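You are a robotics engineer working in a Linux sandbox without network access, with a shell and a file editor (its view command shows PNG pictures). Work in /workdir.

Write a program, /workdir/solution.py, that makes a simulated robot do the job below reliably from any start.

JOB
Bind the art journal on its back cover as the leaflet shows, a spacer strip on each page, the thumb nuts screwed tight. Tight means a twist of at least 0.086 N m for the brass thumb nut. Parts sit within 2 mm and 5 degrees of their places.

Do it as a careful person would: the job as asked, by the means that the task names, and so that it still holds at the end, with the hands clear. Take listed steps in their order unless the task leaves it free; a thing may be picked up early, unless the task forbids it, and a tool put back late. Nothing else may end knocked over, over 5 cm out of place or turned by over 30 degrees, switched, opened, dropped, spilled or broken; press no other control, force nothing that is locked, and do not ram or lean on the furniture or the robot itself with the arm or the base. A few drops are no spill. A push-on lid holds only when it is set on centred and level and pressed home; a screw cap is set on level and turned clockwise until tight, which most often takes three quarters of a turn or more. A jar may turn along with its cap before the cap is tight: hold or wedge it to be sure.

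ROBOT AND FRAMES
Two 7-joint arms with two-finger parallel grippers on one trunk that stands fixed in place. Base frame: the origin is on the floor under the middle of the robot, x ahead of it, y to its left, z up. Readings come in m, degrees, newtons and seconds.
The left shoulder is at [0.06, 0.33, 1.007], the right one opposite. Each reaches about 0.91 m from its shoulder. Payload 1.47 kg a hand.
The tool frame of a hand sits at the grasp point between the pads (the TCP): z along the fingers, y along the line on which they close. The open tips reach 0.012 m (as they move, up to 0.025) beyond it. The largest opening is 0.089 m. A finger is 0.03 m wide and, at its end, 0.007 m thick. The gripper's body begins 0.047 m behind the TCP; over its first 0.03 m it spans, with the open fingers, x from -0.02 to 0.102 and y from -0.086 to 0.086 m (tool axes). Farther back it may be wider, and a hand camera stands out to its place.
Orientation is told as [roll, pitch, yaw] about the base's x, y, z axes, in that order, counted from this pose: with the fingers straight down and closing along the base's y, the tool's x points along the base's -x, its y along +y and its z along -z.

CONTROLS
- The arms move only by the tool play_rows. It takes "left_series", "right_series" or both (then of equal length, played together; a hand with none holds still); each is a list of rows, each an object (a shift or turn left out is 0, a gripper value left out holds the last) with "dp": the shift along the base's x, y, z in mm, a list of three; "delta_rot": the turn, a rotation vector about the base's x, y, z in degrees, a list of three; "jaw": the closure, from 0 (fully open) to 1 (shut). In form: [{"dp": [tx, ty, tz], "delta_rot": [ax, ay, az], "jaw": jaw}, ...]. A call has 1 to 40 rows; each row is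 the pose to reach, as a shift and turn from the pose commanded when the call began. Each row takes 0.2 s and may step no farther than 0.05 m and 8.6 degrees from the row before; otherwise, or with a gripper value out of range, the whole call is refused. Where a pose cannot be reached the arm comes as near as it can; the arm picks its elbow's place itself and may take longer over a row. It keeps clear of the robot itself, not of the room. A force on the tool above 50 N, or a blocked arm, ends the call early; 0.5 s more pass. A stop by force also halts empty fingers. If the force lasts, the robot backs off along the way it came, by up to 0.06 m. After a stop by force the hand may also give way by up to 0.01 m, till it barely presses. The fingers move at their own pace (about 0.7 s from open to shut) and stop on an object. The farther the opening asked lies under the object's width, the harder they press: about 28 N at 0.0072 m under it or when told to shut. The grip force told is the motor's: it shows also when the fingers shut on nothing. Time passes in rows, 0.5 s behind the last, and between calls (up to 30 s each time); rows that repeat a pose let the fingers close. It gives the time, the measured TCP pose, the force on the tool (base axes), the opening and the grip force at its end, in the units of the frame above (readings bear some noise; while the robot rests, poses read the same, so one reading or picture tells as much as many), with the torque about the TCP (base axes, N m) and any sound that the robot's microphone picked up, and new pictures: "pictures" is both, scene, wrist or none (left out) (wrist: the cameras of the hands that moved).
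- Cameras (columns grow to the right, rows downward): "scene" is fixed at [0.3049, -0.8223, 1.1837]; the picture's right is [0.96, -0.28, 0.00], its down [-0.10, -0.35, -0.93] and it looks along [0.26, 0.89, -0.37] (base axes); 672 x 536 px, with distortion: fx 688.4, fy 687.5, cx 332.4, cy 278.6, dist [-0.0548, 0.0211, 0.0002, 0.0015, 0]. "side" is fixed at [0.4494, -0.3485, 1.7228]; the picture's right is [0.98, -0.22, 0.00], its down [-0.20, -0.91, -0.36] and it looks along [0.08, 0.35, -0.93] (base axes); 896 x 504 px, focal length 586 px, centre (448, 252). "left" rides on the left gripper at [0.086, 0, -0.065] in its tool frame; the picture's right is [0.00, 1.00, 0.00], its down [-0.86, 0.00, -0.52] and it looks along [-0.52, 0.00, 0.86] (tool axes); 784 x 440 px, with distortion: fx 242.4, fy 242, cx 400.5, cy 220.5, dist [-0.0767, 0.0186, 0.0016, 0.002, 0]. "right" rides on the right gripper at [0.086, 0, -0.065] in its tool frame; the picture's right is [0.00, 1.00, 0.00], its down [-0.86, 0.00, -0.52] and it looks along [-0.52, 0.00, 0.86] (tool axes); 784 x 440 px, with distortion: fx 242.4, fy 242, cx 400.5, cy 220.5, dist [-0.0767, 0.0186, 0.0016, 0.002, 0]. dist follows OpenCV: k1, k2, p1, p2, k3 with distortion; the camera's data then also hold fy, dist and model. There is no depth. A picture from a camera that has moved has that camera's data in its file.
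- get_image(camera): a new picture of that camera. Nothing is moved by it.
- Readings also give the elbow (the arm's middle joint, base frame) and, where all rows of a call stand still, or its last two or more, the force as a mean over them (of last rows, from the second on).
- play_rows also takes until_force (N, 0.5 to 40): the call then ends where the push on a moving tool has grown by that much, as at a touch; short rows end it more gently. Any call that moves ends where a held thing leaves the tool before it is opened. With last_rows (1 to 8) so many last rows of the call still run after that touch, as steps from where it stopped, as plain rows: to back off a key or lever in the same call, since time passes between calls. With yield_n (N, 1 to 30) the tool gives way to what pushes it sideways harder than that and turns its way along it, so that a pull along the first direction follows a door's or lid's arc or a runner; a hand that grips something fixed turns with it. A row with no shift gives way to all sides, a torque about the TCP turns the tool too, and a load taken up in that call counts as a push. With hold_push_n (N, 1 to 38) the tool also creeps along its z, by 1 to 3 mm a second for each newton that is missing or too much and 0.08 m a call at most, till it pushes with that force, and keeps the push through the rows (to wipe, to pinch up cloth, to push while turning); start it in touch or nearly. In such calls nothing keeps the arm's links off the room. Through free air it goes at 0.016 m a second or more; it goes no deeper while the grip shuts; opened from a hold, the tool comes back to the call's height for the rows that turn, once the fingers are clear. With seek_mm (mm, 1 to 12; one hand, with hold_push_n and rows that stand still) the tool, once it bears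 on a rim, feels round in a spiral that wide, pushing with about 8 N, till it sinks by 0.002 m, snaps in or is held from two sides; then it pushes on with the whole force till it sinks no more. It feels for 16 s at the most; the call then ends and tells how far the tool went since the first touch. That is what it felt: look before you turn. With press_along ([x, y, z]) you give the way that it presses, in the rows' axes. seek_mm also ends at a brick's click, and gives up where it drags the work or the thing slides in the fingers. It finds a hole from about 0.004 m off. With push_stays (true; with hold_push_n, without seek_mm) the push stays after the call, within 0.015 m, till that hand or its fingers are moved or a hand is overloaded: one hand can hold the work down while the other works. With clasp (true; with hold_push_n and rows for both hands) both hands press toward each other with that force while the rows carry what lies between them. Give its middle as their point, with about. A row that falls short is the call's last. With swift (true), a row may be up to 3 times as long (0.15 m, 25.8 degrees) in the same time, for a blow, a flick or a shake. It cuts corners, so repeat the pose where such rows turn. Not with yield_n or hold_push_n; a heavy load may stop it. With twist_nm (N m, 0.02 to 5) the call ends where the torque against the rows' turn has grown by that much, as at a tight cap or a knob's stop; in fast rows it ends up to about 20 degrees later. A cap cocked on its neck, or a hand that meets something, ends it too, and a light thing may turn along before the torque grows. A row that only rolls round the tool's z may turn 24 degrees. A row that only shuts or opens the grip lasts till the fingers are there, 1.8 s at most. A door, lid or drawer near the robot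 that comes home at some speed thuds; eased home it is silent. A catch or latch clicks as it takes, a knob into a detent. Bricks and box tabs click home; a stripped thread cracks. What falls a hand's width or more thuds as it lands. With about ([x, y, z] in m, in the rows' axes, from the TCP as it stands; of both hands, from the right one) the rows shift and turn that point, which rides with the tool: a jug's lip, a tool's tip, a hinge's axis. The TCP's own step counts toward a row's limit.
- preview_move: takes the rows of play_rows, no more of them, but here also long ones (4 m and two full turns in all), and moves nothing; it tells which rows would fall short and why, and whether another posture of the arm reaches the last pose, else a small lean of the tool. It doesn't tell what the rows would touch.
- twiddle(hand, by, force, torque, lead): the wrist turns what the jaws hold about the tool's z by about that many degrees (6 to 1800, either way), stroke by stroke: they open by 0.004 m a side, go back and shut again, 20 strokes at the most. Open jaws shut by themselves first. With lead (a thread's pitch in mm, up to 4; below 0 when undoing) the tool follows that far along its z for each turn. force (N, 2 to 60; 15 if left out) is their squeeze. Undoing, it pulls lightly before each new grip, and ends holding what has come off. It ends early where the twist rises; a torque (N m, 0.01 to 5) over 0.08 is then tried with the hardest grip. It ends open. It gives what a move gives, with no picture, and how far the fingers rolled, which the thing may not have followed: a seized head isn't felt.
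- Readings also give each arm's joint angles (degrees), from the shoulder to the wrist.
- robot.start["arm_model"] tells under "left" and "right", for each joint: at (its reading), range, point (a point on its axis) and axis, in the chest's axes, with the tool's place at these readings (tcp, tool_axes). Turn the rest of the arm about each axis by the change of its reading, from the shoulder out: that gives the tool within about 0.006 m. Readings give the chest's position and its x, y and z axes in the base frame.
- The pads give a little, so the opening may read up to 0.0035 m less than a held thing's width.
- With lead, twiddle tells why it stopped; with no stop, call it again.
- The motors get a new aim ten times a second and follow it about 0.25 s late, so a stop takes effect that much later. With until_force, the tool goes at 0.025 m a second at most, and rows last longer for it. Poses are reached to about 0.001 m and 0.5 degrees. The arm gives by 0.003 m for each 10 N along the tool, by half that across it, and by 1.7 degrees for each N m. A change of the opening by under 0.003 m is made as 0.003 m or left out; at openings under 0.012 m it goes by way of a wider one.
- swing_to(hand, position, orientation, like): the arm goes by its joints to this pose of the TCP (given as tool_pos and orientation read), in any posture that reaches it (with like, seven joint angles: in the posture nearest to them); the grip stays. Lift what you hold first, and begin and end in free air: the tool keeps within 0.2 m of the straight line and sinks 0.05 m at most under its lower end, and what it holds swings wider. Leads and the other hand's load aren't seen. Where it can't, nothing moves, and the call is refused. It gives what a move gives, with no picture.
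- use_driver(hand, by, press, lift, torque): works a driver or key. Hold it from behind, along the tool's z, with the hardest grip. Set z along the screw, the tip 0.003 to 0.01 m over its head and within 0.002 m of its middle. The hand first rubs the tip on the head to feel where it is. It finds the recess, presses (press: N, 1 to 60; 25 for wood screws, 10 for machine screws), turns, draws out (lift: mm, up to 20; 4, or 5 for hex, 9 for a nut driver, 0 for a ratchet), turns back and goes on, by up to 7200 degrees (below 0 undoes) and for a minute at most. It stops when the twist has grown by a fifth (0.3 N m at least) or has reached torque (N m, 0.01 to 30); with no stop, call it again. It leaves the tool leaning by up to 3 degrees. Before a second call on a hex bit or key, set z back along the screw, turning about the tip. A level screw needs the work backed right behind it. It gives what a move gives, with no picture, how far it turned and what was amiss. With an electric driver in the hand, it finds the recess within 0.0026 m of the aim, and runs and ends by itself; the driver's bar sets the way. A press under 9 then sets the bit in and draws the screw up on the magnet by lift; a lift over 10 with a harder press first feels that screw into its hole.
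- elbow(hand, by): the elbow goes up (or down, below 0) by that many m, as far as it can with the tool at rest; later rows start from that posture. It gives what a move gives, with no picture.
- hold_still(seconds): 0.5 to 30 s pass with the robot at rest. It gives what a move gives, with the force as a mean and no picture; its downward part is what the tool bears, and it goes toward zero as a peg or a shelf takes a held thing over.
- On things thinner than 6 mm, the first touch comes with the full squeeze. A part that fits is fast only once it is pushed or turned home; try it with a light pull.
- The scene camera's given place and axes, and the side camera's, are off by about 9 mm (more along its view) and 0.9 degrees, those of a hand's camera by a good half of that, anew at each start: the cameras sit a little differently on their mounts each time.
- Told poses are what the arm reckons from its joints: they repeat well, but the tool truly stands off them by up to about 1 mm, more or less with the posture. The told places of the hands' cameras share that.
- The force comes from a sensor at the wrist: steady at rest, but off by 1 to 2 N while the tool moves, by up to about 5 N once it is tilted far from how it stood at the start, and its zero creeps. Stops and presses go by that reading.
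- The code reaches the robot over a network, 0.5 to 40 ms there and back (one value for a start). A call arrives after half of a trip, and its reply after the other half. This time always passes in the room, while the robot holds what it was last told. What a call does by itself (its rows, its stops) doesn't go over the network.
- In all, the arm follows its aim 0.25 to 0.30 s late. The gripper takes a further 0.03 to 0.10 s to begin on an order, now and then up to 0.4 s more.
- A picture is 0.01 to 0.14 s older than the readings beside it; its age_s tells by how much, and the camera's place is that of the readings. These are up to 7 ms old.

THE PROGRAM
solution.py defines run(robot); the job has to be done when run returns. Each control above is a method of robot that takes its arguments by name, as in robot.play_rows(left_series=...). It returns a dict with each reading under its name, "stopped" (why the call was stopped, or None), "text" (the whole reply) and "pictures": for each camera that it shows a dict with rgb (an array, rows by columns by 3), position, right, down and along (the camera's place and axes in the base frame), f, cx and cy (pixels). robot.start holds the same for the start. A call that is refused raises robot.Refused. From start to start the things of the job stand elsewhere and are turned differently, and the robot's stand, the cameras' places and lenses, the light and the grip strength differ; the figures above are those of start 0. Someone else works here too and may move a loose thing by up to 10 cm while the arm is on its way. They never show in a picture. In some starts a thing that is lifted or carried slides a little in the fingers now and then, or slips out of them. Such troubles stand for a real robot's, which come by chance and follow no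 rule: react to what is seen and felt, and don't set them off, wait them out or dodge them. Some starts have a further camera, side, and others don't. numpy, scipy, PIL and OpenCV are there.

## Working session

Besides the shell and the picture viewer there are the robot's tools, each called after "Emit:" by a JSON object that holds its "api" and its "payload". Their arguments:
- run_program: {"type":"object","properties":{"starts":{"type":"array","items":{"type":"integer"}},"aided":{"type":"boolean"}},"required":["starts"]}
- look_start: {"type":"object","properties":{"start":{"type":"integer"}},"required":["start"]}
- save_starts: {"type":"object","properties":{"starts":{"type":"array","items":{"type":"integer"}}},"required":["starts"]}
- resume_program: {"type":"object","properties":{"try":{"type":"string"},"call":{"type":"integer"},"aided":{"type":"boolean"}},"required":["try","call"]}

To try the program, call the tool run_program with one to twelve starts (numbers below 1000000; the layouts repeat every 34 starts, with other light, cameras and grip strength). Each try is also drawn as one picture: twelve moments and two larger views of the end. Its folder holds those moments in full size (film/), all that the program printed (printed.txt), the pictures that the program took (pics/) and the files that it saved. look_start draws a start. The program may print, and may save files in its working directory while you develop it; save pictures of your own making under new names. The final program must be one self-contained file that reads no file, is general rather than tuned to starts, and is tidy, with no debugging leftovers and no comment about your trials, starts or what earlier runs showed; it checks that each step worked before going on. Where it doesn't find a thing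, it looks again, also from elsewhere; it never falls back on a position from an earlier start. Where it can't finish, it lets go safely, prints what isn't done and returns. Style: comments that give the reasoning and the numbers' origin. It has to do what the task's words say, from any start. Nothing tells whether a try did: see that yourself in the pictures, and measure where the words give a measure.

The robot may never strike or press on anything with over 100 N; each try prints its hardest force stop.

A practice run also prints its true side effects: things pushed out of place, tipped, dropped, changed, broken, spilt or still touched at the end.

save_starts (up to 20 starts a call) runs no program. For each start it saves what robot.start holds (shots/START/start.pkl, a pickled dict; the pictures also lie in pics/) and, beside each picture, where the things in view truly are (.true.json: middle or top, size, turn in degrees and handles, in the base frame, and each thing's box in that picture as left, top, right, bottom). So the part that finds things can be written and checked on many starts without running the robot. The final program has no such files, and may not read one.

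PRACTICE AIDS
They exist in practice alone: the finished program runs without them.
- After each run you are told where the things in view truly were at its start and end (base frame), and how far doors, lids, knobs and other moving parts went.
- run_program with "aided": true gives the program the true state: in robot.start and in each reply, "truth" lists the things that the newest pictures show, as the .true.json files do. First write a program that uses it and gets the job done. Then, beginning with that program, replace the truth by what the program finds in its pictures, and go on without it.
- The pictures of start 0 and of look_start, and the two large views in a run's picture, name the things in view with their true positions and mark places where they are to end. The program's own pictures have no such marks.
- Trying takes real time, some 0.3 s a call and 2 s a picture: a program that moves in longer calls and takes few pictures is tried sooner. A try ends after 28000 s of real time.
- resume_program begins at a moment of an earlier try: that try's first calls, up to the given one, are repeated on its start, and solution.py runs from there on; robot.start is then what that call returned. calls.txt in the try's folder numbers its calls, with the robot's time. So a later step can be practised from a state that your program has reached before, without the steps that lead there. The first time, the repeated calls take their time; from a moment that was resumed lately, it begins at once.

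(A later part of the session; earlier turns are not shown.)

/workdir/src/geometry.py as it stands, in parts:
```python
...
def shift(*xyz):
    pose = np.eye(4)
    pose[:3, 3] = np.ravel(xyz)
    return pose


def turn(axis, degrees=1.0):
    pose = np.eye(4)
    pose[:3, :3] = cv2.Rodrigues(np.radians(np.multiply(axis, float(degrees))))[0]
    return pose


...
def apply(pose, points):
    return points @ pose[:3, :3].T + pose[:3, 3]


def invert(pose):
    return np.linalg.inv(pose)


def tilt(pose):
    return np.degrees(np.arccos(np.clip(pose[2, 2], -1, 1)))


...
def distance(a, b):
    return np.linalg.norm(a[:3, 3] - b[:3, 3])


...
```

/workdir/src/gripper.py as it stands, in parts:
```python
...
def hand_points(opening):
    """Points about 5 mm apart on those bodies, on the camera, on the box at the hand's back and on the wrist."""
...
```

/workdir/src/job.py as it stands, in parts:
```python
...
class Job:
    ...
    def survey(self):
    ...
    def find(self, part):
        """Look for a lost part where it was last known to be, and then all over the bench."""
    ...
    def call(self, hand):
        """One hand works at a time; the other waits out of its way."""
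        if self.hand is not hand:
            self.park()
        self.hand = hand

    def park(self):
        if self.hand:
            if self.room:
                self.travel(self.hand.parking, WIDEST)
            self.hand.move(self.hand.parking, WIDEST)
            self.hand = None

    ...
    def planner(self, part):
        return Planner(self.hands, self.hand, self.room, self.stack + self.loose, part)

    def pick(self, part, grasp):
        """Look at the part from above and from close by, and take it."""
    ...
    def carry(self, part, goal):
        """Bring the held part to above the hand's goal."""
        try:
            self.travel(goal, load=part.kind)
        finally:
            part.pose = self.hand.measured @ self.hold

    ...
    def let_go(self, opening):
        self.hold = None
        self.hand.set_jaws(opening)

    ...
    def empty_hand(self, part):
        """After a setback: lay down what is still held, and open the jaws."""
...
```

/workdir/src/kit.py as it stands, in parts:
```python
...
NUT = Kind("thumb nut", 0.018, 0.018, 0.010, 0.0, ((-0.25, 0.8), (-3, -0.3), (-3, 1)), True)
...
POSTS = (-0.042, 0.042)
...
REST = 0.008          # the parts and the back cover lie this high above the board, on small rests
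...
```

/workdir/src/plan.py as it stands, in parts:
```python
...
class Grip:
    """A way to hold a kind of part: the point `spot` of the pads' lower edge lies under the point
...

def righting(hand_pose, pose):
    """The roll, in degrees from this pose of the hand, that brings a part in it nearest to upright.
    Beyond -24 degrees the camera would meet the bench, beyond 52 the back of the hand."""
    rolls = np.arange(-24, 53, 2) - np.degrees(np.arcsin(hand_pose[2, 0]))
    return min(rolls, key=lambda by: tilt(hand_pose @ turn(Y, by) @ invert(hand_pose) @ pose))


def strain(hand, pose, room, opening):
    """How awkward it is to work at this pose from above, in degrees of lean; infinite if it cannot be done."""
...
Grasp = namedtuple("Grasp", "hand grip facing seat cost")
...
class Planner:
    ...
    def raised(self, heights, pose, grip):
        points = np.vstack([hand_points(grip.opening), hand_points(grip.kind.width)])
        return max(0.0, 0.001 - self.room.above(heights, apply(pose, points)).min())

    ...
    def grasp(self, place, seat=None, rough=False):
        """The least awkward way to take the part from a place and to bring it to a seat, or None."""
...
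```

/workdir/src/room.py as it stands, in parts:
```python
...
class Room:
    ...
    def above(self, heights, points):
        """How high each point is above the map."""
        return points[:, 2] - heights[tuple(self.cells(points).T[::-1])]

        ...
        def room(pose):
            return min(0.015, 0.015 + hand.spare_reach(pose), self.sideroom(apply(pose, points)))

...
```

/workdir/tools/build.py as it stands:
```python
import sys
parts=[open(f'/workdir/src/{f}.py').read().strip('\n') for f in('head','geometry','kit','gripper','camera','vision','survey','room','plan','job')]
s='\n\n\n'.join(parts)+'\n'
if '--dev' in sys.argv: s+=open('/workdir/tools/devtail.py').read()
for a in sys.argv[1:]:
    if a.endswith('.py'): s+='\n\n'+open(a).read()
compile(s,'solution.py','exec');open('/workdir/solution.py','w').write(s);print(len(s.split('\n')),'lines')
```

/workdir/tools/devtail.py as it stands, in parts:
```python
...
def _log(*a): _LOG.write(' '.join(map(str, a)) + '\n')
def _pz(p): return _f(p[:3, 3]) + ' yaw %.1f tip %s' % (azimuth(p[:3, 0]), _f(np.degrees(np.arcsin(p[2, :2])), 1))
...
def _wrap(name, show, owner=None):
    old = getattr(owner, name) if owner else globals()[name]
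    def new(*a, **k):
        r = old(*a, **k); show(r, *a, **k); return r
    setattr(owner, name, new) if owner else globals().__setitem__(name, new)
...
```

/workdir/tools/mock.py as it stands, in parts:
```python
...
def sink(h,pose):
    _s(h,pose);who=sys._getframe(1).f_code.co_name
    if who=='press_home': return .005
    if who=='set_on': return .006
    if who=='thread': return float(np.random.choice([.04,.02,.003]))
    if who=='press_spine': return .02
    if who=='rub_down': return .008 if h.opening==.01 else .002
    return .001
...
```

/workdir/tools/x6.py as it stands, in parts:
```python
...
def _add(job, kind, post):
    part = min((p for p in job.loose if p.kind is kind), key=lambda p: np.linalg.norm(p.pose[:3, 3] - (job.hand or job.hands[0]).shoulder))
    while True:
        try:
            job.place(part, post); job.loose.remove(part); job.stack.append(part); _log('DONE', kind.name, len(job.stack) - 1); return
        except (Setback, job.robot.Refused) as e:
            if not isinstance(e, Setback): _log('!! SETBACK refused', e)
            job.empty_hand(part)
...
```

```bash
cd /workdir; cat > tools/x7.py <<'EOF'
# injected flips of the nuts (nuts only); the job has to right them again
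_rs = np.random.default_rng(int(_tm.time() * 1e6) % 1000003)
_CAP = 1100
_fp = Job.free_places
def _lane(job, part): return [job.room.bench @ shift(-.02, y, -REST) @ turn(Z, h) for y in (-.12, .12) for h in (0, 180)]
Job.free_places = _lane
def _put(job, nut):
    h = job.hand; homes = [shift(nut.home[:3, 3])] + [job.room.bench @ shift(-.02, y * h.side, -REST) for y in (.145,)]
    for k in range(200):
        place = homes[_rs.integers(2)] @ turn(Z, _rs.uniform(0, 360)); pose = place @ invert(job.hold)
        if np.isfinite(strain(h, pose, job.room, .025)) and job.room.above(job.planner(nut).tight, apply(shift(0, 0, .02) @ pose, hand_points(.025))).min() > 0: break
    job.carry(nut, pose); h.sink(shift(0, 0, -.015) @ pose); nut.pose, nut.lost = place, True; job.let_go(.025); _log('FLIPPED', _pz(place))
def _flip(job, nut, twice):
    global righting
    g = Grip(NUT, -24, -.003)
    c, hi, f = min((strain(h, nut.pose @ turn(Z, f) @ g.pose, job.room, .025) + 8000 * job.planner(nut).raised(job.planner(nut).tight, nut.pose @ turn(Z, f) @ g.pose, g), i, f) for i, h in enumerate(job.hands) for f in range(-180, 180, 30))
    if not np.isfinite(c): _log('NO FLIP'); return
    job.call(job.hands[hi]); job.pick(nut, Grasp(job.hands[hi], g, f, None, 0)); job.hold = job.hold @ turn(Y, 76); _put(job, nut)
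    if twice:
        job.find(nut); old = righting
        righting = lambda hp, p: old(hp, p @ turn(X, 180))
        try:
            gr = job.planner(nut).grasp(nut.pose, None, rough=True)
            if gr: job.call(gr.hand); job.pick(nut, gr); job.hold = job.hold @ turn(Y, righting(job.hand.measured, nut.pose)); _put(job, nut)
        finally: righting = old
_wrap('righting', lambda r, hp, p: _sys._getframe(2).f_code.co_name == 'relay' and _log('    RIGHTING roll %.0f by %.0f tilt %.0f' % (np.degrees(np.arcsin(hp[2, 0])), r, tilt(p))))
def _run(robot):
    job = Job(robot); job.survey(); job.tighten = lambda nut: None
    first = _rs.random() < .5
    for k in (0, 1):
        shoulder = (job.hand or job.hands[0]).shoulder
        nut = min((p for p in job.loose if p.kind is NUT), key=lambda p: distance(p.pose, job.stack[0].pose))
        try: _flip(job, nut, first == k)
        except Setback: job.empty_hand(nut)
        for n in range(8):
            try: job.place(nut, POSTS[k]); job.loose.remove(nut); job.stack.append(nut); _log('DONE nut', k); break
            except (Setback, job.robot.Refused) as e:
                if not isinstance(e, Setback): _log('!! SETBACK refused', e)
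                job.empty_hand(nut)
        else: _log('GAVE UP'); break
    job.park()
EOF
python3 tools/build.py; timeout 550 python3 tools/mock.py 2>&1 | grep -v '^  #\|^    ' | tail -30
```

```text
1722 lines
!! SETBACK the green page does not show flat on the book
== green page (647.8 -24.4 778.2) yaw -11.4 tip (0.0 20.0) left roll -4 pitch 0 off -45 c42 facing 0 cpu 18 wall 16
== green page (541.7 210.9 757.3) yaw -89.9 tip (0.0 0.0) left roll 0 pitch 0 off 0 c0 facing 0 cpu 18 wall 17
DONE green page 5
== spacer strip (527.8 50.9 757.5) yaw -89.9 tip (0.0 0.0) left roll 0 pitch 0 off 0 c0 facing 0 cpu 19 wall 17
!! SETBACK the spacer strip does not show flat on the book
== spacer strip (666.3 -24.4 778.2) yaw 35.4 tip (0.0 20.0) right roll 0 pitch 0 off -0 c62 facing 0 cpu 20 wall 19
== spacer strip (527.8 50.9 757.5) yaw 90.1 tip (0.0 0.0) right roll 0 pitch 0 off 0 c0 facing 0 cpu 21 wall 19
!! SETBACK the spacer strip did not go over the posts
== spacer strip (527.8 50.9 757.5) yaw 90.1 tip (0.0 0.0) right roll 0 pitch 0 off 0 c0 facing 0 cpu 21 wall 20
!! SETBACK the spacer strip does not show flat on the book
DONE spacer strip 6
== pink page (626.0 211.0 757.8) yaw -89.9 tip (0.0 0.0) left roll 0 pitch 0 off 0 c6 facing 0 cpu 22 wall 20
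DONE pink page 7
== spacer strip (527.4 -100.9 758.6) yaw -89.8 tip (0.0 0.0) left roll 0 pitch 0 off 0 c0 facing 0 cpu 22 wall 20
DONE spacer strip 8
== front cover (710.2 -260.0 758.3) yaw -89.8 tip (0.0 0.0) right roll 0 pitch 0 off -20 c16 facing -180 cpu 22 wall 21
DONE front cover 9
== washer (541.9 -229.7 758.1) yaw -90.0 tip (0.0 0.0) right roll 0 pitch 0 off 0 c12 facing -180 cpu 24 wall 23
DONE washer 10
== washer (542.1 -289.8 758.0) yaw -90.0 tip (0.0 0.0) right roll 0 pitch 0 off 0 c12 facing -180 cpu 26 wall 25
!! SETBACK the washer did not go over the posts
== washer (626.2 -260.4 750.4) yaw 90.2 tip (0.0 0.0) right roll 0 pitch 0 off 0 c45 facing 0 cpu 29 wall 27
DONE washer 11
== thumb nut (716.2 -11.0 750.7) yaw -89.9 tip (0.0 0.0) right roll -4 pitch 0 off 0 c20 facing -105 cpu 30 wall 29
DONE thumb nut 12
== thumb nut (572.4 -325.6 750.0) yaw -90.0 tip (0.0 0.0) right roll 0 pitch 0 off 0 c1 facing -180 cpu 32 wall 31
DONE thumb nut 13
The journal is bound.
END cpu 33 wall 31
```

```bash
cd /workdir; timeout 570 python3 tools/mock.py tools/x7.py 2>&1 | grep -v '^  #\|^    fit\|^    left' | tail -40
```

```text
    bench (650.0 -24.0 752.7) yaw 0.0 tip (0.0 0.0)
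    mount ('(2.2 4.2 8.9 -0.9 14.0 -0.2)', 355)
    mount ('(5.5 6.0 -0.3 -0.8 0.2 -6.8)', 893)
FLIPPED (627.4 -169.4 750.2) yaw 37.0 tip (0.0 0.0)
== thumb nut (627.4 -169.4 778.2) yaw 150.1 tip (0.0 0.0) right roll 0 pitch 0 off 0 c1 facing -60 cpu 14 wall 13
DONE nut 0
FLIPPED (627.4 -169.4 750.2) yaw 97.8 tip (0.0 0.0)
FLIPPED (572.4 -325.6 750.0) yaw -6.9 tip (0.0 0.0)
== thumb nut (572.4 -325.6 778.2) yaw 108.8 tip (0.0 0.0) right roll 0 pitch 0 off 0 c1 facing -15 cpu 18 wall 16
DONE nut 1
END cpu 18 wall 17
```

```bash
cd /workdir; python3 tools/build.py --dev tools/x7.py
```

```text
1836 lines
```

Emit:
{"api": "run_program", "payload": {"starts": [0,5,11,17,23,29,8], "aided": true}}

```text
start 0: the program ran to its end; ended at 747 s after 441 calls; force stops 0; side effects: aj back tipped; picture: runs/021_start0/film.png
truly, at the start (base frame, m): blue page middle [0.542, 0.211, 0.76], turned -90.0 degrees; spacer strip middle [0.528, 0.051, 0.758], turned -90.0 degrees; yellow page middle [0.626, -0.261, 0.76], turned -90.0 degrees; spacer strip middle [0.528, -0.101, 0.758], turned -90.0 degrees; green page middle [0.71, 0.211, 0.76], turned -90.0 degrees; spacer strip middle [0.572, 0.051, 0.758], turned -90.0 degrees; pink page middle [0.626, 0.211, 0.76], turned -90.0 degrees; spacer strip middle [0.572, -0.101, 0.758], turned -90.0 degrees; front cover middle [0.71, -0.261, 0.758], turned -90.0 degrees; cream washer middle [0.542, -0.23, 0.758], turned -90.0 degrees; cream washer middle [0.542, -0.29, 0.758], turned -90.0 degrees; brass thumb nut middle [0.717, -0.012, 0.755], turned -136.0 degrees; brass thumb nut middle [0.572, -0.326, 0.755], turned 106.0 degrees; binding board middle [0.626, -0.025, 0.75], turned -90.0 degrees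; back cover middle [0.648, -0.025, 0.776], turned -90.0 degrees; letter y block middle [0.591, -0.403, 0.762], turned -90.0 degrees
truly, at the end (base frame, m): blue page middle [0.542, 0.211, 0.76], turned -90.0 degrees; spacer strip middle [0.528, 0.051, 0.758], turned -90.0 degrees; yellow page middle [0.625, -0.261, 0.76], turned -90.0 degrees; spacer strip middle [0.528, -0.101, 0.758], turned -90.0 degrees; green page middle [0.71, 0.211, 0.76], turned -90.0 degrees; spacer strip middle [0.572, 0.051, 0.758], turned -90.0 degrees; pink page middle [0.626, 0.211, 0.76], turned -90.0 degrees; spacer strip middle [0.567, -0.092, 0.758], turned -95.0 degrees; front cover middle [0.709, -0.261, 0.758], turned -90.0 degrees; cream washer middle [0.539, -0.221, 0.758], turned 177.0 degrees; cream washer middle [0.541, -0.29, 0.758], turned -90.0 degrees; brass thumb nut middle [0.631, -0.154, 0.758], turned -104.0 degrees; brass thumb nut middle [0.626, -0.135, 0.755], turned 129.0 degrees; letter u block middle [0.591, -0.499, 0.762], turned -90.0 degrees; letter k block middle [0.591, -0.451, 0.762], turned -90.0 degrees; letter y block middle [0.591, -0.403, 0.762], turned -90.0 degrees

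start 5: the program ran to its end; ended at 323 s after 191 calls; force stops 0; side effects: none; picture: runs/021_start5/film.png
truly, at the start (base frame, m): blue page middle [0.592, 0.111, 0.76], turned -90.0 degrees; spacer strip middle [0.578, -0.049, 0.758], turned -90.0 degrees; yellow page middle [0.676, -0.361, 0.76], turned -90.0 degrees; spacer strip middle [0.578, -0.201, 0.758], turned -90.0 degrees; green page middle [0.76, 0.111, 0.76], turned -90.0 degrees; spacer strip middle [0.622, -0.049, 0.758], turned -90.0 degrees; pink page middle [0.676, 0.111, 0.76], turned -90.0 degrees; spacer strip middle [0.622, -0.201, 0.758], turned -90.0 degrees; front cover middle [0.76, -0.361, 0.758], turned -90.0 degrees; cream washer middle [0.592, -0.33, 0.758], turned -90.0 degrees; cream washer middle [0.592, -0.39, 0.758], turned -90.0 degrees; brass thumb nut middle [0.547, -0.154, 0.746], turned -91.0 degrees; brass thumb nut middle [0.769, -0.147, 0.755], turned -82.0 degrees; letter y block middle [0.641, -0.503, 0.762], turned -90.0 degrees; letter k block middle [0.641, -0.551, 0.762], turned -90.0 degrees; letter e block middle [0.696, -0.503, 0.762], turned -90.0 degrees
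truly, at the end (base frame, m): blue page middle [0.592, 0.111, 0.76], turned -90.0 degrees; spacer strip middle [0.578, -0.049, 0.758], turned -90.0 degrees; yellow page middle [0.677, -0.362, 0.76], turned -90.0 degrees; spacer strip middle [0.579, -0.201, 0.758], turned -90.0 degrees; green page middle [0.76, 0.111, 0.76], turned -90.0 degrees; spacer strip middle [0.622, -0.049, 0.758], turned -90.0 degrees; pink page middle [0.676, 0.111, 0.76], turned -90.0 degrees; spacer strip middle [0.622, -0.201, 0.758], turned -90.0 degrees; front cover middle [0.76, -0.361, 0.758], turned -90.0 degrees; cream washer middle [0.592, -0.33, 0.758], turned -90.0 degrees; cream washer middle [0.592, -0.39, 0.758], turned -90.0 degrees; brass thumb nut middle [0.717, -0.167, 0.798], turned -30.0 degrees; brass thumb nut middle [0.717, -0.083, 0.798], turned -157.0 degrees; letter y block middle [0.641, -0.503, 0.762], turned -90.0 degrees; letter k block middle [0.641, -0.551, 0.762], turned -90.0 degrees; letter u block middle [0.641, -0.599, 0.762], turned -90.0 degrees

start 11: the program ran to its end; ended at 699 s after 353 calls; force stops 0; side effects: none; picture: runs/021_start11/film.png
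truly, at the start (base frame, m): blue page middle [0.642, 0.261, 0.76], turned -90.0 degrees; spacer strip middle [0.628, 0.101, 0.758], turned -90.0 degrees; yellow page middle [0.726, -0.211, 0.76], turned -90.0 degrees; spacer strip middle [0.628, -0.051, 0.758], turned -90.0 degrees; green page middle [0.81, 0.261, 0.76], turned -90.0 degrees; spacer strip middle [0.672, 0.101, 0.758], turned -90.0 degrees; pink page middle [0.726, 0.261, 0.76], turned -90.0 degrees; spacer strip middle [0.672, -0.051, 0.758], turned -90.0 degrees; front cover middle [0.81, -0.211, 0.758], turned -90.0 degrees; cream washer middle [0.642, -0.18, 0.758], turned -90.0 degrees; cream washer middle [0.642, -0.24, 0.758], turned -90.0 degrees; brass thumb nut middle [0.627, -0.147, 0.755], turned -18.0 degrees; brass thumb nut middle [0.704, 0.146, 0.755], turned -48.0 degrees; binding board middle [0.726, 0.025, 0.75], turned -90.0 degrees; letter y block middle [0.691, -0.353, 0.762], turned -90.0 degrees; back cover middle [0.748, 0.025, 0.776], turned -90.0 degrees
truly, at the end (base frame, m): blue page middle [0.642, 0.261, 0.76], turned -90.0 degrees; spacer strip middle [0.628, 0.101, 0.758], turned -90.0 degrees; yellow page middle [0.726, -0.211, 0.76], turned -90.0 degrees; spacer strip middle [0.628, -0.05, 0.758], turned -90.0 degrees; green page middle [0.81, 0.261, 0.76], turned -90.0 degrees; spacer strip middle [0.672, 0.101, 0.758], turned -90.0 degrees; pink page middle [0.726, 0.261, 0.76], turned -90.0 degrees; spacer strip middle [0.672, -0.051, 0.758], turned -90.0 degrees; front cover middle [0.81, -0.211, 0.758], turned -90.0 degrees; cream washer middle [0.642, -0.18, 0.758], turned -90.0 degrees; cream washer middle [0.642, -0.24, 0.758], turned -90.0 degrees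; brass thumb nut middle [0.741, -0.115, 0.755], turned 0.0 degrees; brass thumb nut middle [0.767, 0.067, 0.798], turned 63.0 degrees; letter u block middle [0.691, -0.449, 0.762], turned -90.0 degrees; letter k block middle [0.691, -0.401, 0.762], turned -90.0 degrees; letter y block middle [0.691, -0.353, 0.762], turned -90.0 degrees

start 17: the program ran to its end; ended at 329 s after 181 calls; force stops 0; side effects: none; picture: runs/021_start17/film.png
truly, at the start (base frame, m): blue page middle [0.592, 0.161, 0.76], turned -90.0 degrees; spacer strip middle [0.578, 0.001, 0.758], turned -90.0 degrees; yellow page middle [0.676, -0.311, 0.76], turned -90.0 degrees; spacer strip middle [0.578, -0.151, 0.758], turned -90.0 degrees; green page middle [0.76, 0.161, 0.76], turned -90.0 degrees; spacer strip middle [0.622, 0.001, 0.758], turned -90.0 degrees; pink page middle [0.676, 0.161, 0.76], turned -90.0 degrees; spacer strip middle [0.622, -0.151, 0.758], turned -90.0 degrees; front cover middle [0.76, -0.311, 0.758], turned -90.0 degrees; cream washer middle [0.592, -0.28, 0.758], turned -90.0 degrees; cream washer middle [0.592, -0.34, 0.758], turned -90.0 degrees; brass thumb nut middle [0.672, -0.163, 0.755], turned -124.0 degrees; brass thumb nut middle [0.838, -0.35, 0.746], turned 172.0 degrees; letter y block middle [0.641, -0.453, 0.762], turned -90.0 degrees
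truly, at the end (base frame, m): blue page middle [0.592, 0.161, 0.76], turned -90.0 degrees; spacer strip middle [0.578, 0.001, 0.758], turned -90.0 degrees; yellow page middle [0.676, -0.311, 0.76], turned -90.0 degrees; spacer strip middle [0.578, -0.151, 0.758], turned -90.0 degrees; green page middle [0.76, 0.161, 0.76], turned -90.0 degrees; spacer strip middle [0.622, 0.001, 0.758], turned -90.0 degrees; pink page middle [0.676, 0.161, 0.76], turned -90.0 degrees; spacer strip middle [0.622, -0.151, 0.758], turned -90.0 degrees; front cover middle [0.76, -0.311, 0.758], turned -90.0 degrees; cream washer middle [0.592, -0.28, 0.758], turned -90.0 degrees; cream washer middle [0.592, -0.34, 0.758], turned -90.0 degrees; brass thumb nut middle [0.717, -0.033, 0.798], turned -118.0 degrees; brass thumb nut middle [0.717, -0.117, 0.798], turned -173.0 degrees; letter k block middle [0.641, -0.501, 0.762], turned -90.0 degrees; letter y block middle [0.641, -0.453, 0.762], turned -90.0 degrees; letter u block middle [0.641, -0.549, 0.762], turned -90.0 degrees

start 23: the program ran to its end; ended at 451 s after 212 calls; force stops 0; side effects: none; picture: runs/021_start23/film.png
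truly, at the start (base frame, m): blue page middle [0.642, 0.111, 0.76], turned -90.0 degrees; spacer strip middle [0.628, -0.049, 0.758], turned -90.0 degrees; yellow page middle [0.726, -0.361, 0.76], turned -90.0 degrees; spacer strip middle [0.628, -0.201, 0.758], turned -90.0 degrees; green page middle [0.81, 0.111, 0.76], turned -90.0 degrees; spacer strip middle [0.672, -0.049, 0.758], turned -90.0 degrees; pink page middle [0.726, 0.111, 0.76], turned -90.0 degrees; spacer strip middle [0.672, -0.201, 0.758], turned -90.0 degrees; front cover middle [0.81, -0.361, 0.758], turned -90.0 degrees; cream washer middle [0.642, -0.33, 0.758], turned -90.0 degrees; cream washer middle [0.642, -0.39, 0.758], turned -90.0 degrees; brass thumb nut middle [0.744, -0.249, 0.755], turned 169.0 degrees; brass thumb nut middle [0.706, 0.017, 0.755], turned -150.0 degrees
truly, at the end (base frame, m): blue page middle [0.642, 0.111, 0.76], turned -90.0 degrees; spacer strip middle [0.628, -0.049, 0.758], turned -90.0 degrees; yellow page middle [0.724, -0.362, 0.76], turned -92.0 degrees; spacer strip middle [0.628, -0.201, 0.758], turned -90.0 degrees; green page middle [0.81, 0.111, 0.76], turned -90.0 degrees; spacer strip middle [0.672, -0.049, 0.758], turned -90.0 degrees; pink page middle [0.726, 0.111, 0.76], turned -90.0 degrees; spacer strip middle [0.672, -0.201, 0.758], turned -90.0 degrees; front cover middle [0.81, -0.361, 0.758], turned -90.0 degrees; cream washer middle [0.642, -0.33, 0.758], turned -90.0 degrees; cream washer middle [0.642, -0.39, 0.758], turned -90.0 degrees; brass thumb nut middle [0.728, -0.239, 0.755], turned 76.0 degrees; brass thumb nut middle [0.706, 0.017, 0.755], turned -150.0 degrees; letter y block middle [0.691, -0.503, 0.762],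 turned -90.0 degrees; letter k block middle [0.691, -0.551, 0.762], turned -90.0 degrees; letter u block middle [0.691, -0.599, 0.762], turned -90.0 degrees

start 29: the program ran to its end; ended at 275 s after 156 calls; force stops 0; side effects: none; picture: runs/021_start29/film.png
truly, at the start (base frame, m): blue page middle [0.592, 0.211, 0.76], turned -90.0 degrees; spacer strip middle [0.578, 0.051, 0.758], turned -90.0 degrees; yellow page middle [0.676, -0.261, 0.76], turned -90.0 degrees; spacer strip middle [0.578, -0.101, 0.758], turned -90.0 degrees; green page middle [0.76, 0.211, 0.76], turned -90.0 degrees; spacer strip middle [0.622, 0.051, 0.758], turned -90.0 degrees; pink page middle [0.676, 0.211, 0.76], turned -90.0 degrees; spacer strip middle [0.622, -0.101, 0.758], turned -90.0 degrees; front cover middle [0.76, -0.261, 0.758], turned -90.0 degrees; cream washer middle [0.592, -0.23, 0.758], turned -90.0 degrees; cream washer middle [0.592, -0.29, 0.758], turned -90.0 degrees; brass thumb nut middle [0.829, 0.259, 0.746], turned 87.0 degrees; brass thumb nut middle [0.762, -0.019, 0.755], turned -14.0 degrees; binding board middle [0.676, -0.025, 0.75], turned -90.0 degrees; back cover middle [0.698, -0.025, 0.776], turned -90.0 degrees
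truly, at the end (base frame, m): blue page middle [0.592, 0.211, 0.76], turned -90.0 degrees; spacer strip middle [0.578, 0.051, 0.758], turned -90.0 degrees; yellow page middle [0.676, -0.261, 0.76], turned -90.0 degrees; spacer strip middle [0.578, -0.101, 0.758], turned -90.0 degrees; green page middle [0.76, 0.211, 0.76], turned -90.0 degrees; spacer strip middle [0.622, 0.051, 0.758], turned -90.0 degrees; pink page middle [0.676, 0.211, 0.76], turned -90.0 degrees; spacer strip middle [0.622, -0.101, 0.758], turned -90.0 degrees; front cover middle [0.76, -0.261, 0.758], turned -90.0 degrees; cream washer middle [0.592, -0.23, 0.758], turned -90.0 degrees; cream washer middle [0.592, -0.29, 0.758], turned -90.0 degrees; brass thumb nut middle [0.829, 0.259, 0.746], turned 87.0 degrees; brass thumb nut middle [0.775, -0.108, 0.755], turned -23.0 degrees; letter u block middle [0.641, -0.499, 0.762], turned -90.0 degrees; letter k block middle [0.641, -0.451, 0.762], turned -90.0 degrees; letter y block middle [0.641, -0.403, 0.762], turned -90.0 degrees

start 8: the program ran to its end; ended at 1101 s after 740 calls; force stops 0; side effects: aj nut0 on the floor; picture: runs/021_start8/film.png
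truly, at the start (base frame, m): blue page middle [0.592, 0.261, 0.76], turned -90.0 degrees; spacer strip middle [0.578, 0.101, 0.758], turned -90.0 degrees; yellow page middle [0.676, -0.211, 0.76], turned -90.0 degrees; spacer strip middle [0.578, -0.051, 0.758], turned -90.0 degrees; green page middle [0.76, 0.261, 0.76], turned -90.0 degrees; spacer strip middle [0.622, 0.101, 0.758], turned -90.0 degrees; pink page middle [0.676, 0.261, 0.76], turned -90.0 degrees; spacer strip middle [0.622, -0.051, 0.758], turned -90.0 degrees; front cover middle [0.76, -0.211, 0.758], turned -90.0 degrees; cream washer middle [0.592, -0.18, 0.758], turned -90.0 degrees; cream washer middle [0.592, -0.24, 0.758], turned -90.0 degrees; brass thumb nut middle [0.545, -0.091, 0.746], turned 12.0 degrees; brass thumb nut middle [0.59, -0.281, 0.755], turned 168.0 degrees; letter y block middle [0.641, -0.353, 0.762], turned -90.0 degrees; letter k block middle [0.641, -0.401, 0.762], turned -90.0 degrees; binding board middle [0.676, 0.025, 0.75], turned -90.0 degrees
truly, at the end (base frame, m): blue page middle [0.592, 0.261, 0.76], turned -90.0 degrees; spacer strip middle [0.578, 0.101, 0.758], turned -90.0 degrees; yellow page middle [0.676, -0.211, 0.76], turned -90.0 degrees; spacer strip middle [0.578, -0.051, 0.758], turned -90.0 degrees; green page middle [0.76, 0.261, 0.76], turned -90.0 degrees; spacer strip middle [0.622, 0.101, 0.758], turned -90.0 degrees; pink page middle [0.676, 0.261, 0.76], turned -90.0 degrees; spacer strip middle [0.622, -0.051, 0.758], turned -90.0 degrees; front cover middle [0.76, -0.211, 0.758], turned -90.0 degrees; cream washer middle [0.592, -0.18, 0.758], turned -90.0 degrees; cream washer middle [0.592, -0.24, 0.758], turned -90.0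 degrees; brass thumb nut middle [0.358, -0.166, 0.006], turned 32.0 degrees; brass thumb nut middle [0.59, -0.281, 0.755], turned 168.0 degrees; letter y block middle [0.641, -0.353, 0.762], turned -90.0 degrees; letter e block middle [0.696, -0.353, 0.762], turned -90.0 degrees; letter k block middle [0.641, -0.401, 0.762], turned -90.0 degrees
time up
```

```bash
cd /workdir; for s in 29 23 11; do echo "=== $s"; grep -E '^(==|!!|FLIP|DONE|GAVE|NO FLIP|TIME|END|    ASTRAY|    RIGHT|    LAID|    SLIDE|Trace)' runs/021_start$s/log.txt | cut -c1-170; done
```

```text
=== 29
!! SETBACK the thumb nut was not gripped
    ASTRAY thumb nut (774.8 -107.1 751.5) yaw -0.0 tip (0.0 -0.0) TRUE (775 -108) z (749 761) yaw -23.0 tilt 0
== thumb nut (774.8 -107.1 751.5) yaw -0.0 tip (0.0 -0.0) right roll 32 pitch 0 off 0 c81 facing 0 cpu 16 wall 109
!! SETBACK the thumb nut is not where it was
    ASTRAY thumb nut (775.0 -107.7 751.2) yaw 0.0 tip (0.0 0.0) TRUE (775 -108) z (749 761) yaw -23.0 tilt 0
== thumb nut (775.0 -107.7 751.2) yaw 0.0 tip (0.0 0.0) right roll 32 pitch 0 off 0 c84 facing 0 cpu 18 wall 143
!! SETBACK the thumb nut is not where it was
    ASTRAY thumb nut (774.6 -107.5 751.3) yaw 0.0 tip (-0.0 0.0) TRUE (775 -108) z (749 761) yaw -23.0 tilt 0
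== thumb nut (774.6 -107.5 751.3) yaw 0.0 tip (-0.0 0.0) right roll 32 pitch 0 off 0 c82 facing 0 cpu 20 wall 164
!! SETBACK the thumb nut is not where it was
    ASTRAY thumb nut (774.7 -107.5 751.4) yaw 0.0 tip (0.0 0.0) TRUE (775 -108) z (749 761) yaw -23.0 tilt 0
== thumb nut (774.7 -107.5 751.4) yaw 0.0 tip (0.0 0.0) right roll 32 pitch 0 off 0 c81 facing 0 cpu 22 wall 186
!! SETBACK the thumb nut is not where it was
    ASTRAY thumb nut (774.8 -107.5 751.1) yaw 0.0 tip (0.0 0.0) TRUE (775 -108) z (749 761) yaw -23.0 tilt 0
== thumb nut (774.8 -107.5 751.1) yaw 0.0 tip (0.0 0.0) right roll 32 pitch 0 off 0 c85 facing 0 cpu 24 wall 210
!! SETBACK the thumb nut is not where it was
    ASTRAY thumb nut (774.8 -107.7 751.1) yaw 0.0 tip (0.0 0.0) TRUE (775 -108) z (749 761) yaw -23.0 tilt 0
== thumb nut (774.8 -107.7 751.1) yaw 0.0 tip (0.0 0.0) right roll 32 pitch 0 off 0 c84 facing 0 cpu 27 wall 235
!! SETBACK the thumb nut is not where it was
    ASTRAY thumb nut (774.9 -107.5 751.3) yaw 0.0 tip (0.0 0.0) TRUE (775 -108) z (749 761) yaw -23.0 tilt 0
== thumb nut (774.9 -107.5 751.3) yaw 0.0 tip (0.0 0.0) right roll 32 pitch 0 off 0 c84 facing 0 cpu 29 wall 260
!! SETBACK the thumb nut is not where it was
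    ASTRAY thumb nut (774.7 -107.7 751.4) yaw 0.0 tip (0.0 -0.0) TRUE (775 -108) z (749 761) yaw -23.0 tilt 0
== thumb nut (774.7 -107.7 751.4) yaw 0.0 tip (0.0 -0.0) right roll 32 pitch 0 off 0 c82 facing 0 cpu 31 wall 284
!! SETBACK the thumb nut is not where it was
GAVE UP
END cpu 31 wall 296
=== 23
FLIPPED (744.3 -248.9 749.7) yaw 87.4 tip (0.0 0.0)
    ASTRAY thumb nut (745.6 -255.3 753.4) yaw -0.0 tip (0.0 0.0) TRUE (745 -257) z (745 771) yaw 178.0 tilt 90
FLIPPED (728.3 -269.8 749.8) yaw 88.3 tip (0.0 0.0)
    ASTRAY thumb nut (729.4 -279.7 762.0) yaw 0.0 tip (-0.0 -0.0) TRUE (729 -280) z (749 761) yaw -135.0 tilt 180
== thumb nut (729.4 -279.7 762.0) yaw 0.0 tip (-0.0 -0.0) right roll -24 pitch 0 off 0 c47 facing 0 cpu 21 wall 178
!! SETBACK the fingers met something beside the thumb nut
    ASTRAY thumb nut (729.4 -279.7 762.0) yaw 0.0 tip (-0.0 -0.0) TRUE (729 -280) z (749 761) yaw -135.0 tilt 180
== thumb nut (729.4 -279.7 762.0) yaw 0.0 tip (-0.0 -0.0) right roll -24 pitch 0 off 0 c46 facing -15 cpu 26 wall 213
    RIGHTING roll -24 by 76 tilt 180
    LAID (727.9 -4.8 749.8) yaw 90.1 tip (0.0 0.0) True
!! SETBACK the thumb nut cannot be brought to the book yet
    ASTRAY thumb nut (729.1 -12.9 758.6) yaw 74.3 tip (-89.1 -0.2) TRUE (729 -7) z (747 769) yaw -1.0 tilt 90
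== thumb nut (729.1 -12.9 758.6) yaw 74.3 tip (-89.1 -0.2) right roll 20 pitch 0 off 0 c173 facing 0 cpu 28 wall 293
    SLIDE (-6 2) cpu 35 ('left', '(749.7 -13.4 787.4) yaw -15.7 tip (16.0 0.0)', np.False_, 42)
!! SETBACK the thumb nut had to be pushed clear
    ASTRAY thumb nut (723.0 -10.2 758.0) yaw 82.3 tip (-86.8 -0.2) TRUE (723 -4) z (747 769) yaw -4.0 tilt 90
== thumb nut (723.0 -10.2 758.0) yaw 82.3 tip (-86.8 -0.2) right roll 24 pitch 0 off 0 c211 facing 0 cpu 36 wall 334
    SLIDE (-12 2) cpu 62 ('left', '(744.5 -7.9 787.4) yaw -7.7 tip (16.0 0.0)', np.False_, 51)
!! SETBACK the thumb nut had to be pushed clear
    ASTRAY thumb nut (710.7 -7.7 757.7) yaw 70.4 tip (-87.3 -0.5) TRUE (711 -2) z (747 769) yaw -8.0 tilt 90
== thumb nut (710.7 -7.7 757.7) yaw 70.4 tip (-87.3 -0.5) right roll 32 pitch 0 off 0 c253 facing 0 cpu 63 wall 403
    SLIDE (23 11) cpu 78 ('left', '(701.8 -15.8 796.1) yaw -64.6 tip (16.0 0.0)', np.False_, 58)
!! SETBACK the thumb nut had to be pushed clear
    ASTRAY thumb nut (711.9 1.9 758.1) yaw 90.9 tip (-88.6 -0.2) TRUE (711 -2) z (747 769) yaw -8.0 tilt 90
== thumb nut (711.9 1.9 758.1) yaw 90.9 tip (-88.6 -0.2) right roll 32 pitch 0 off 0 c91 facing -180 cpu 79 wall 449
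    RIGHTING roll 32 by -56 tilt 92
    LAID (728.2 -244.8 749.8) yaw 90.1 tip (0.0 0.0) True
!! SETBACK the thumb nut cannot be brought to the book yet
    ASTRAY thumb nut (728.9 -238.8 762.2) yaw 0.0 tip (-0.0 -0.0) TRUE (728 -239) z (749 761) yaw 76.0 tilt 180
== thumb nut (728.9 -238.8 762.2) yaw 0.0 tip (-0.0 -0.0) right roll -24 pitch 0 off 0 c45 facing -30 cpu 86 wall 535
!! SETBACK the fingers met something beside the thumb nut
!! SETBACK the right arm was stopped: it fell short
GAVE UP
END cpu 87 wall 575
=== 11
!! SETBACK the left arm was stopped: stopped in row 3 (left hand): the held thing left the tool; the commanded pose is now the measured one
    ASTRAY thumb nut (699.1 148.1 748.4) yaw -0.0 tip (-0.0 0.0) TRUE (700 147) z (749 761) yaw -40.0 tilt 0
== thumb nut (699.1 148.1 748.4) yaw -0.0 tip (-0.0 0.0) left roll 12 pitch 0 off 0 c41 facing 0 cpu 16 wall 118
!! SETBACK the left arm was stopped: stopped in row 6 (left hand): the held thing left the tool; the commanded pose is now the measured one
    ASTRAY thumb nut (743.5 121.4 761.0) yaw 0.0 tip (0.0 -0.0) TRUE (744 120) z (749 761) yaw 44.0 tilt 180
== thumb nut (743.5 121.4 761.0) yaw 0.0 tip (0.0 -0.0) left roll -24 pitch 0 off 0 c64 facing -120 cpu 22 wall 164
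!! SETBACK the fingers met something beside the thumb nut
    ASTRAY thumb nut (743.4 121.8 760.6) yaw -0.0 tip (-0.0 -0.0) TRUE (744 120) z (749 761) yaw 44.0 tilt 180
== thumb nut (743.4 121.8 760.6) yaw -0.0 tip (-0.0 -0.0) left roll -24 pitch 0 off 0 c67 facing 135 cpu 27 wall 192
    SLIDE (6 -0) cpu 76 ('left', '(722.3 121.8 778.2) yaw -90.0 tip (0.0 0.0)', np.False_, 9)
!! SETBACK the thumb nut had to be pushed clear
    ASTRAY thumb nut (751.8 121.6 760.4) yaw 0.0 tip (0.0 -0.0) TRUE (752 120) z (749 761) yaw 45.0 tilt 180
== thumb nut (751.8 121.6 760.4) yaw 0.0 tip (0.0 -0.0) left roll -24 pitch 0 off 0 c70 facing 150 cpu 80 wall 297
    RIGHTING roll -24 by 76 tilt 180
    LAID (727.1 -93.7 749.1) yaw -90.0 tip (0.0 0.0) True
!! SETBACK the thumb nut cannot be brought to the book yet
    ASTRAY thumb nut (727.4 -84.3 757.3) yaw -73.3 tip (-88.7 0.3) TRUE (728 -91) z (747 769) yaw -1.0 tilt 90
== thumb nut (727.4 -84.3 757.3) yaw -73.3 tip (-88.7 0.3) right roll 0 pitch 0 off 0 c18 facing 0 cpu 81 wall 359
    RIGHTING roll 0 by 52 tilt 89
    LAID (727.1 -93.7 749.1) yaw 90.0 tip (0.0 0.0) True
!! SETBACK the thumb nut cannot be brought to the book yet
    ASTRAY thumb nut (727.5 -100.1 748.4) yaw -0.0 tip (-0.0 0.0) TRUE (728 -102) z (749 761) yaw 109.0 tilt 0
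== thumb nut (727.5 -100.1 748.4) yaw -0.0 tip (-0.0 0.0) left roll 20 pitch 0 off 0 c60 facing -30 cpu 84 wall 412
DONE nut 0
FLIPPED (627.1 -145.5 749.1) yaw -56.8 tip (0.0 0.0)
    ASTRAY thumb nut (621.3 -132.7 757.6) yaw -43.3 tip (-88.4 0.1) TRUE (624 -137) z (749 767) yaw -136.0 tilt 90
== thumb nut (621.3 -132.7 757.6) yaw -43.3 tip (-88.4 0.1) right roll 0 pitch 0 off 0 c46 facing 0 cpu 87 wall 542
    RIGHTING roll -0 by 52 tilt 88
    LAID (727.1 -93.7 749.1) yaw 90.0 tip (0.0 0.0) True
!! SETBACK the thumb nut cannot be brought to the book yet
    ASTRAY thumb nut (727.3 -100.4 760.8) yaw -0.0 tip (-0.0 -0.0) TRUE (728 -102) z (749 761) yaw 3.0 tilt 180
== thumb nut (727.3 -100.4 760.8) yaw -0.0 tip (-0.0 -0.0) right roll -20 pitch 0 off 0 c52 facing -15 cpu 94 wall 614
!! SETBACK the fingers met something beside the thumb nut
    ASTRAY thumb nut (727.3 -100.4 760.8) yaw 0.0 tip (0.0 -0.0) TRUE (728 -102) z (749 761) yaw 3.0 tilt 180
== thumb nut (727.3 -100.4 760.8) yaw 0.0 tip (0.0 -0.0) right roll -20 pitch 0 off 0 c52 facing 45 cpu 100 wall 657
!! SETBACK the fingers met something beside the thumb nut
    ASTRAY thumb nut (727.4 -100.5 760.7) yaw -0.0 tip (0.0 -0.0) TRUE (728 -102) z (749 761) yaw 3.0 tilt 180
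== thumb nut (727.4 -100.5 760.7) yaw -0.0 tip (0.0 -0.0) right roll -20 pitch 0 off 0 c53 facing 75 cpu 107 wall 695
    SLIDE (4 -4) cpu 153 ('right', '(707.0 -80.4 774.7) yaw 135.0 tip (0.0 0.0)', np.True_, 5)
!! SETBACK the thumb nut had to be pushed clear
    ASTRAY thumb nut (731.2 -105.1 760.9) yaw 0.0 tip (0.0 -0.0) TRUE (732 -107) z (749 761) yaw 0.0 tilt 180
== thumb nut (731.2 -105.1 760.9) yaw 0.0 tip (0.0 -0.0) right roll -20 pitch 0 off 0 c52 facing 30 cpu 159 wall 803
!! SETBACK the fingers met something beside the thumb nut
    ASTRAY thumb nut (731.2 -105.2 760.2) yaw -0.0 tip (0.0 -0.0) TRUE (732 -107) z (749 761) yaw 0.0 tilt 180
== thumb nut (731.2 -105.2 760.2) yaw -0.0 tip (0.0 -0.0) right roll -24 pitch 0 off 0 c60 facing 30 cpu 166 wall 846
    SLIDE (8 -8) cpu 210 ('right', '(710.8 -85.1 774.7) yaw 135.0 tip (0.0 0.0)', np.True_, 9)
!! SETBACK the thumb nut had to be pushed clear
    ASTRAY thumb nut (740.1 -113.5 760.7) yaw 0.0 tip (0.0 -0.0) TRUE (741 -115) z (749 761) yaw 0.0 tilt 180
== thumb nut (740.1 -113.5 760.7) yaw 0.0 tip (0.0 -0.0) right roll -20 pitch 0 off 0 c53 facing 75 cpu 216 wall 950
!! SETBACK the fingers met something beside the thumb nut
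    ASTRAY thumb nut (740.2 -113.6 760.7) yaw -0.0 tip (-0.0 -0.0) TRUE (741 -115) z (749 761) yaw 0.0 tilt 180
== thumb nut (740.2 -113.6 760.7) yaw -0.0 tip (-0.0 -0.0) right roll -20 pitch 0 off 0 c53 facing 15 cpu 223 wall 989
!! SETBACK the fingers met something beside the thumb nut
GAVE UP
END cpu 223 wall 1015
```

```bash
cd /workdir; for s in 0 5 17; do echo "=== $s"; grep -E '^(==|!!|FLIP|DONE|GAVE|NO FLIP|TIME|END|    ASTRAY|    RIGHT|    LAID|    SLIDE|Trace)' runs/021_start$s/log.txt | cut -c1-170; done
```

```text
=== 0
!! SETBACK the thumb nut was not gripped
    ASTRAY thumb nut (701.2 -80.0 750.9) yaw -0.0 tip (0.0 0.0) TRUE (701 -81) z (749 761) yaw -131.0 tilt 0
== thumb nut (701.2 -80.0 750.9) yaw -0.0 tip (0.0 0.0) right roll 0 pitch 0 off 0 c28 facing 150 cpu 16 wall 115
DONE nut 0
FLIPPED (627.4 -169.5 750.5) yaw -23.7 tip (0.0 0.0)
    ASTRAY thumb nut (625.1 -168.6 760.6) yaw -42.0 tip (-85.9 1.3) TRUE (620 -167) z (745 771) yaw 67.0 tilt 90
FLIPPED (572.5 -325.4 751.2) yaw -7.5 tip (0.0 0.0)
    ASTRAY thumb nut (565.2 -324.6 763.4) yaw 0.0 tip (-0.0 0.0) TRUE (565 -325) z (749 761) yaw 127.0 tilt 180
== thumb nut (565.2 -324.6 763.4) yaw 0.0 tip (-0.0 0.0) right roll -24 pitch 0 off 0 c41 facing -120 cpu 27 wall 270
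    RIGHTING roll -24 by 76 tilt 180
    LAID (627.1 95.5 750.5) yaw 90.1 tip (0.0 0.0) True
!! SETBACK the thumb nut cannot be brought to the book yet
    ASTRAY thumb nut (666.7 17.8 793.0) yaw -0.0 tip (0.0 -0.0) TRUE (667 17) z (792 804) yaw 137.0 tilt 0
== thumb nut (666.7 17.8 793.0) yaw -0.0 tip (0.0 -0.0) right roll 0 pitch 0 off 0 c13 facing 90 cpu 29 wall 339
!! SETBACK the nut did not go onto its post
    LAID (627.4 -144.5 750.5) yaw 90.1 tip (0.0 0.0) True
    ASTRAY thumb nut (632.9 -156.4 787.1) yaw 0.0 tip (-0.0 0.0) TRUE (633 -157) z (782 800) yaw 134.0 tilt 22
== thumb nut (632.9 -156.4 787.1) yaw 0.0 tip (-0.0 0.0) right roll 0 pitch 0 off 0 c1 facing 90 cpu 33 wall 509
!! SETBACK the right arm was stopped: it fell short
    LAID (627.4 -144.5 750.5) yaw 90.1 tip (0.0 0.0) True
    ASTRAY thumb nut (625.1 -145.3 784.7) yaw -0.0 tip (-0.0 0.0) TRUE (625 -146) z (779 799) yaw 144.0 tilt 34
== thumb nut (625.1 -145.3 784.7) yaw -0.0 tip (-0.0 0.0) right roll 0 pitch 0 off 0 c1 facing 90 cpu 38 wall 604
!! SETBACK the thumb nut is not where it was
    ASTRAY thumb nut None
    ASTRAY thumb nut (624.6 85.2 758.6) yaw 73.5 tip (-89.8 -0.0) TRUE (624 91) z (745 771) yaw -178.0 tilt 90
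== thumb nut (624.6 85.2 758.6) yaw 73.5 tip (-89.8 -0.0) right roll 0 pitch 0 off 0 c18 facing 0 cpu 46 wall 746
    RIGHTING roll -0 by 52 tilt 90
    LAID (627.1 95.5 750.5) yaw 90.1 tip (0.0 0.0) True
!! SETBACK the thumb nut cannot be brought to the book yet
    ASTRAY thumb nut (627.6 88.7 749.4) yaw 0.0 tip (-0.0 0.0) TRUE (628 89) z (749 761) yaw 134.0 tilt 0
== thumb nut (627.6 88.7 749.4) yaw 0.0 tip (-0.0 0.0) right roll 0 pitch 0 off 0 c8 facing 90 cpu 48 wall 819
!! SETBACK the nut did not meet its post
    LAID (627.4 -144.5 750.5) yaw 90.1 tip (0.0 0.0) True
    ASTRAY thumb nut (625.7 -140.5 750.7) yaw 0.0 tip (-0.0 0.0) TRUE (626 -141) z (749 761) yaw 125.0 tilt 0
== thumb nut (625.7 -140.5 750.7) yaw 0.0 tip (-0.0 0.0) right roll 0 pitch 0 off 0 c1 facing 90 cpu 54 wall 922
!! SETBACK the fingers met something beside the thumb nut
    ASTRAY thumb nut (625.9 -135.1 750.8) yaw 0.0 tip (0.0 0.0) TRUE (626 -136) z (749 761) yaw 129.0 tilt 0
== thumb nut (625.9 -135.1 750.8) yaw 0.0 tip (0.0 0.0) right roll 0 pitch 0 off 0 c2 facing 45 cpu 60 wall 997
!! SETBACK the fingers met something beside the thumb nut
GAVE UP
END cpu 63 wall 1050
=== 5
FLIPPED (678.2 -271.3 750.1) yaw 26.7 tip (0.0 0.0)
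    ASTRAY thumb nut (676.2 -270.1 759.0) yaw 34.3 tip (-87.8 -0.2) TRUE (671 -273) z (746 770) yaw 116.0 tilt 90
== thumb nut (676.2 -270.1 759.0) yaw 34.3 tip (-87.8 -0.2) right roll 32 pitch 0 off 0 c53 facing -180 cpu 15 wall 130
    RIGHTING roll 32 by -56 tilt 93
    LAID (678.1 -246.3 750.1) yaw 90.1 tip (0.0 0.0) True
!! SETBACK the thumb nut cannot be brought to the book yet
    ASTRAY thumb nut (678.4 -241.9 750.3) yaw -0.0 tip (-0.0 0.0) TRUE (678 -242) z (749 761) yaw -112.0 tilt 0
== thumb nut (678.4 -241.9 750.3) yaw -0.0 tip (-0.0 0.0) right roll 0 pitch 0 off 0 c1 facing 90 cpu 17 wall 177
!! SETBACK the thumb nut was not gripped
    ASTRAY thumb nut (762.2 -227.5 750.5) yaw -0.1 tip (0.0 0.0) TRUE (763 -227) z (749 761) yaw -112.0 tilt 0
== thumb nut (762.2 -227.5 750.5) yaw -0.1 tip (0.0 0.0) right roll -4 pitch 0 off 0 c23 facing 135 cpu 20 wall 217
DONE nut 0
!! SETBACK the thumb nut was not gripped
    ASTRAY thumb nut (549.4 -155.6 739.6) yaw 0.0 tip (-0.0 -0.0) TRUE (549 -155) z (740 752) yaw -90.0 tilt 0
== thumb nut (549.4 -155.6 739.6) yaw 0.0 tip (-0.0 -0.0) right roll 0 pitch 0 off 0 c39 facing 0 cpu 24 wall 297
!! SETBACK the thumb nut is not where it was
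    ASTRAY thumb nut (549.0 -154.6 740.8) yaw -0.0 tip (0.0 0.0) TRUE (549 -155) z (740 752) yaw -90.0 tilt 0
== thumb nut (549.0 -154.6 740.8) yaw -0.0 tip (0.0 0.0) right roll 0 pitch 0 off 0 c29 facing 0 cpu 27 wall 336
DONE nut 1
END cpu 27 wall 375
=== 17
FLIPPED (675.2 -219.4 750.5) yaw -25.0 tip (0.0 0.0)
    ASTRAY thumb nut (672.7 -218.3 758.5) yaw 161.0 tip (-87.2 -0.1) TRUE (668 -217) z (745 771) yaw 74.0 tilt 90
FLIPPED (670.8 -162.3 750.2) yaw 34.5 tip (0.0 0.0)
    ASTRAY thumb nut (666.8 -166.2 762.0) yaw -0.0 tip (0.0 -0.0) TRUE (668 -167) z (749 761) yaw 79.0 tilt 180
== thumb nut (666.8 -166.2 762.0) yaw -0.0 tip (0.0 -0.0) right roll -24 pitch 0 off 0 c56 facing 15 cpu 22 wall 187
    RIGHTING roll -24 by 76 tilt 180
    LAID (675.5 -194.4 750.5) yaw 89.3 tip (0.0 0.0) True
!! SETBACK the thumb nut cannot be brought to the book yet
    ASTRAY thumb nut (678.0 -203.2 758.9) yaw -72.6 tip (-88.3 -0.3) TRUE (678 -198) z (745 771) yaw 4.0 tilt 90
== thumb nut (678.0 -203.2 758.9) yaw -72.6 tip (-88.3 -0.3) right roll -4 pitch 0 off 0 c11 facing 0 cpu 23 wall 242
    RIGHTING roll -4 by 56 tilt 92
    LAID (675.5 -194.4 750.5) yaw 89.3 tip (0.0 0.0) True
!! SETBACK the thumb nut cannot be brought to the book yet
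    ASTRAY thumb nut (676.6 -201.6 749.8) yaw 0.0 tip (-0.0 -0.0) TRUE (677 -202) z (749 761) yaw -42.0 tilt 0
== thumb nut (676.6 -201.6 749.8) yaw 0.0 tip (-0.0 -0.0) right roll 4 pitch 0 off 0 c13 facing 90 cpu 25 wall 298
DONE nut 0
NO FLIP
== thumb nut (836.7 -347.9 741.0) yaw -90.7 tip (0.0 0.0) right roll 28 pitch 0 off 0 c64 facing 120 cpu 29 wall 351
DONE nut 1
END cpu 30 wall 409
```

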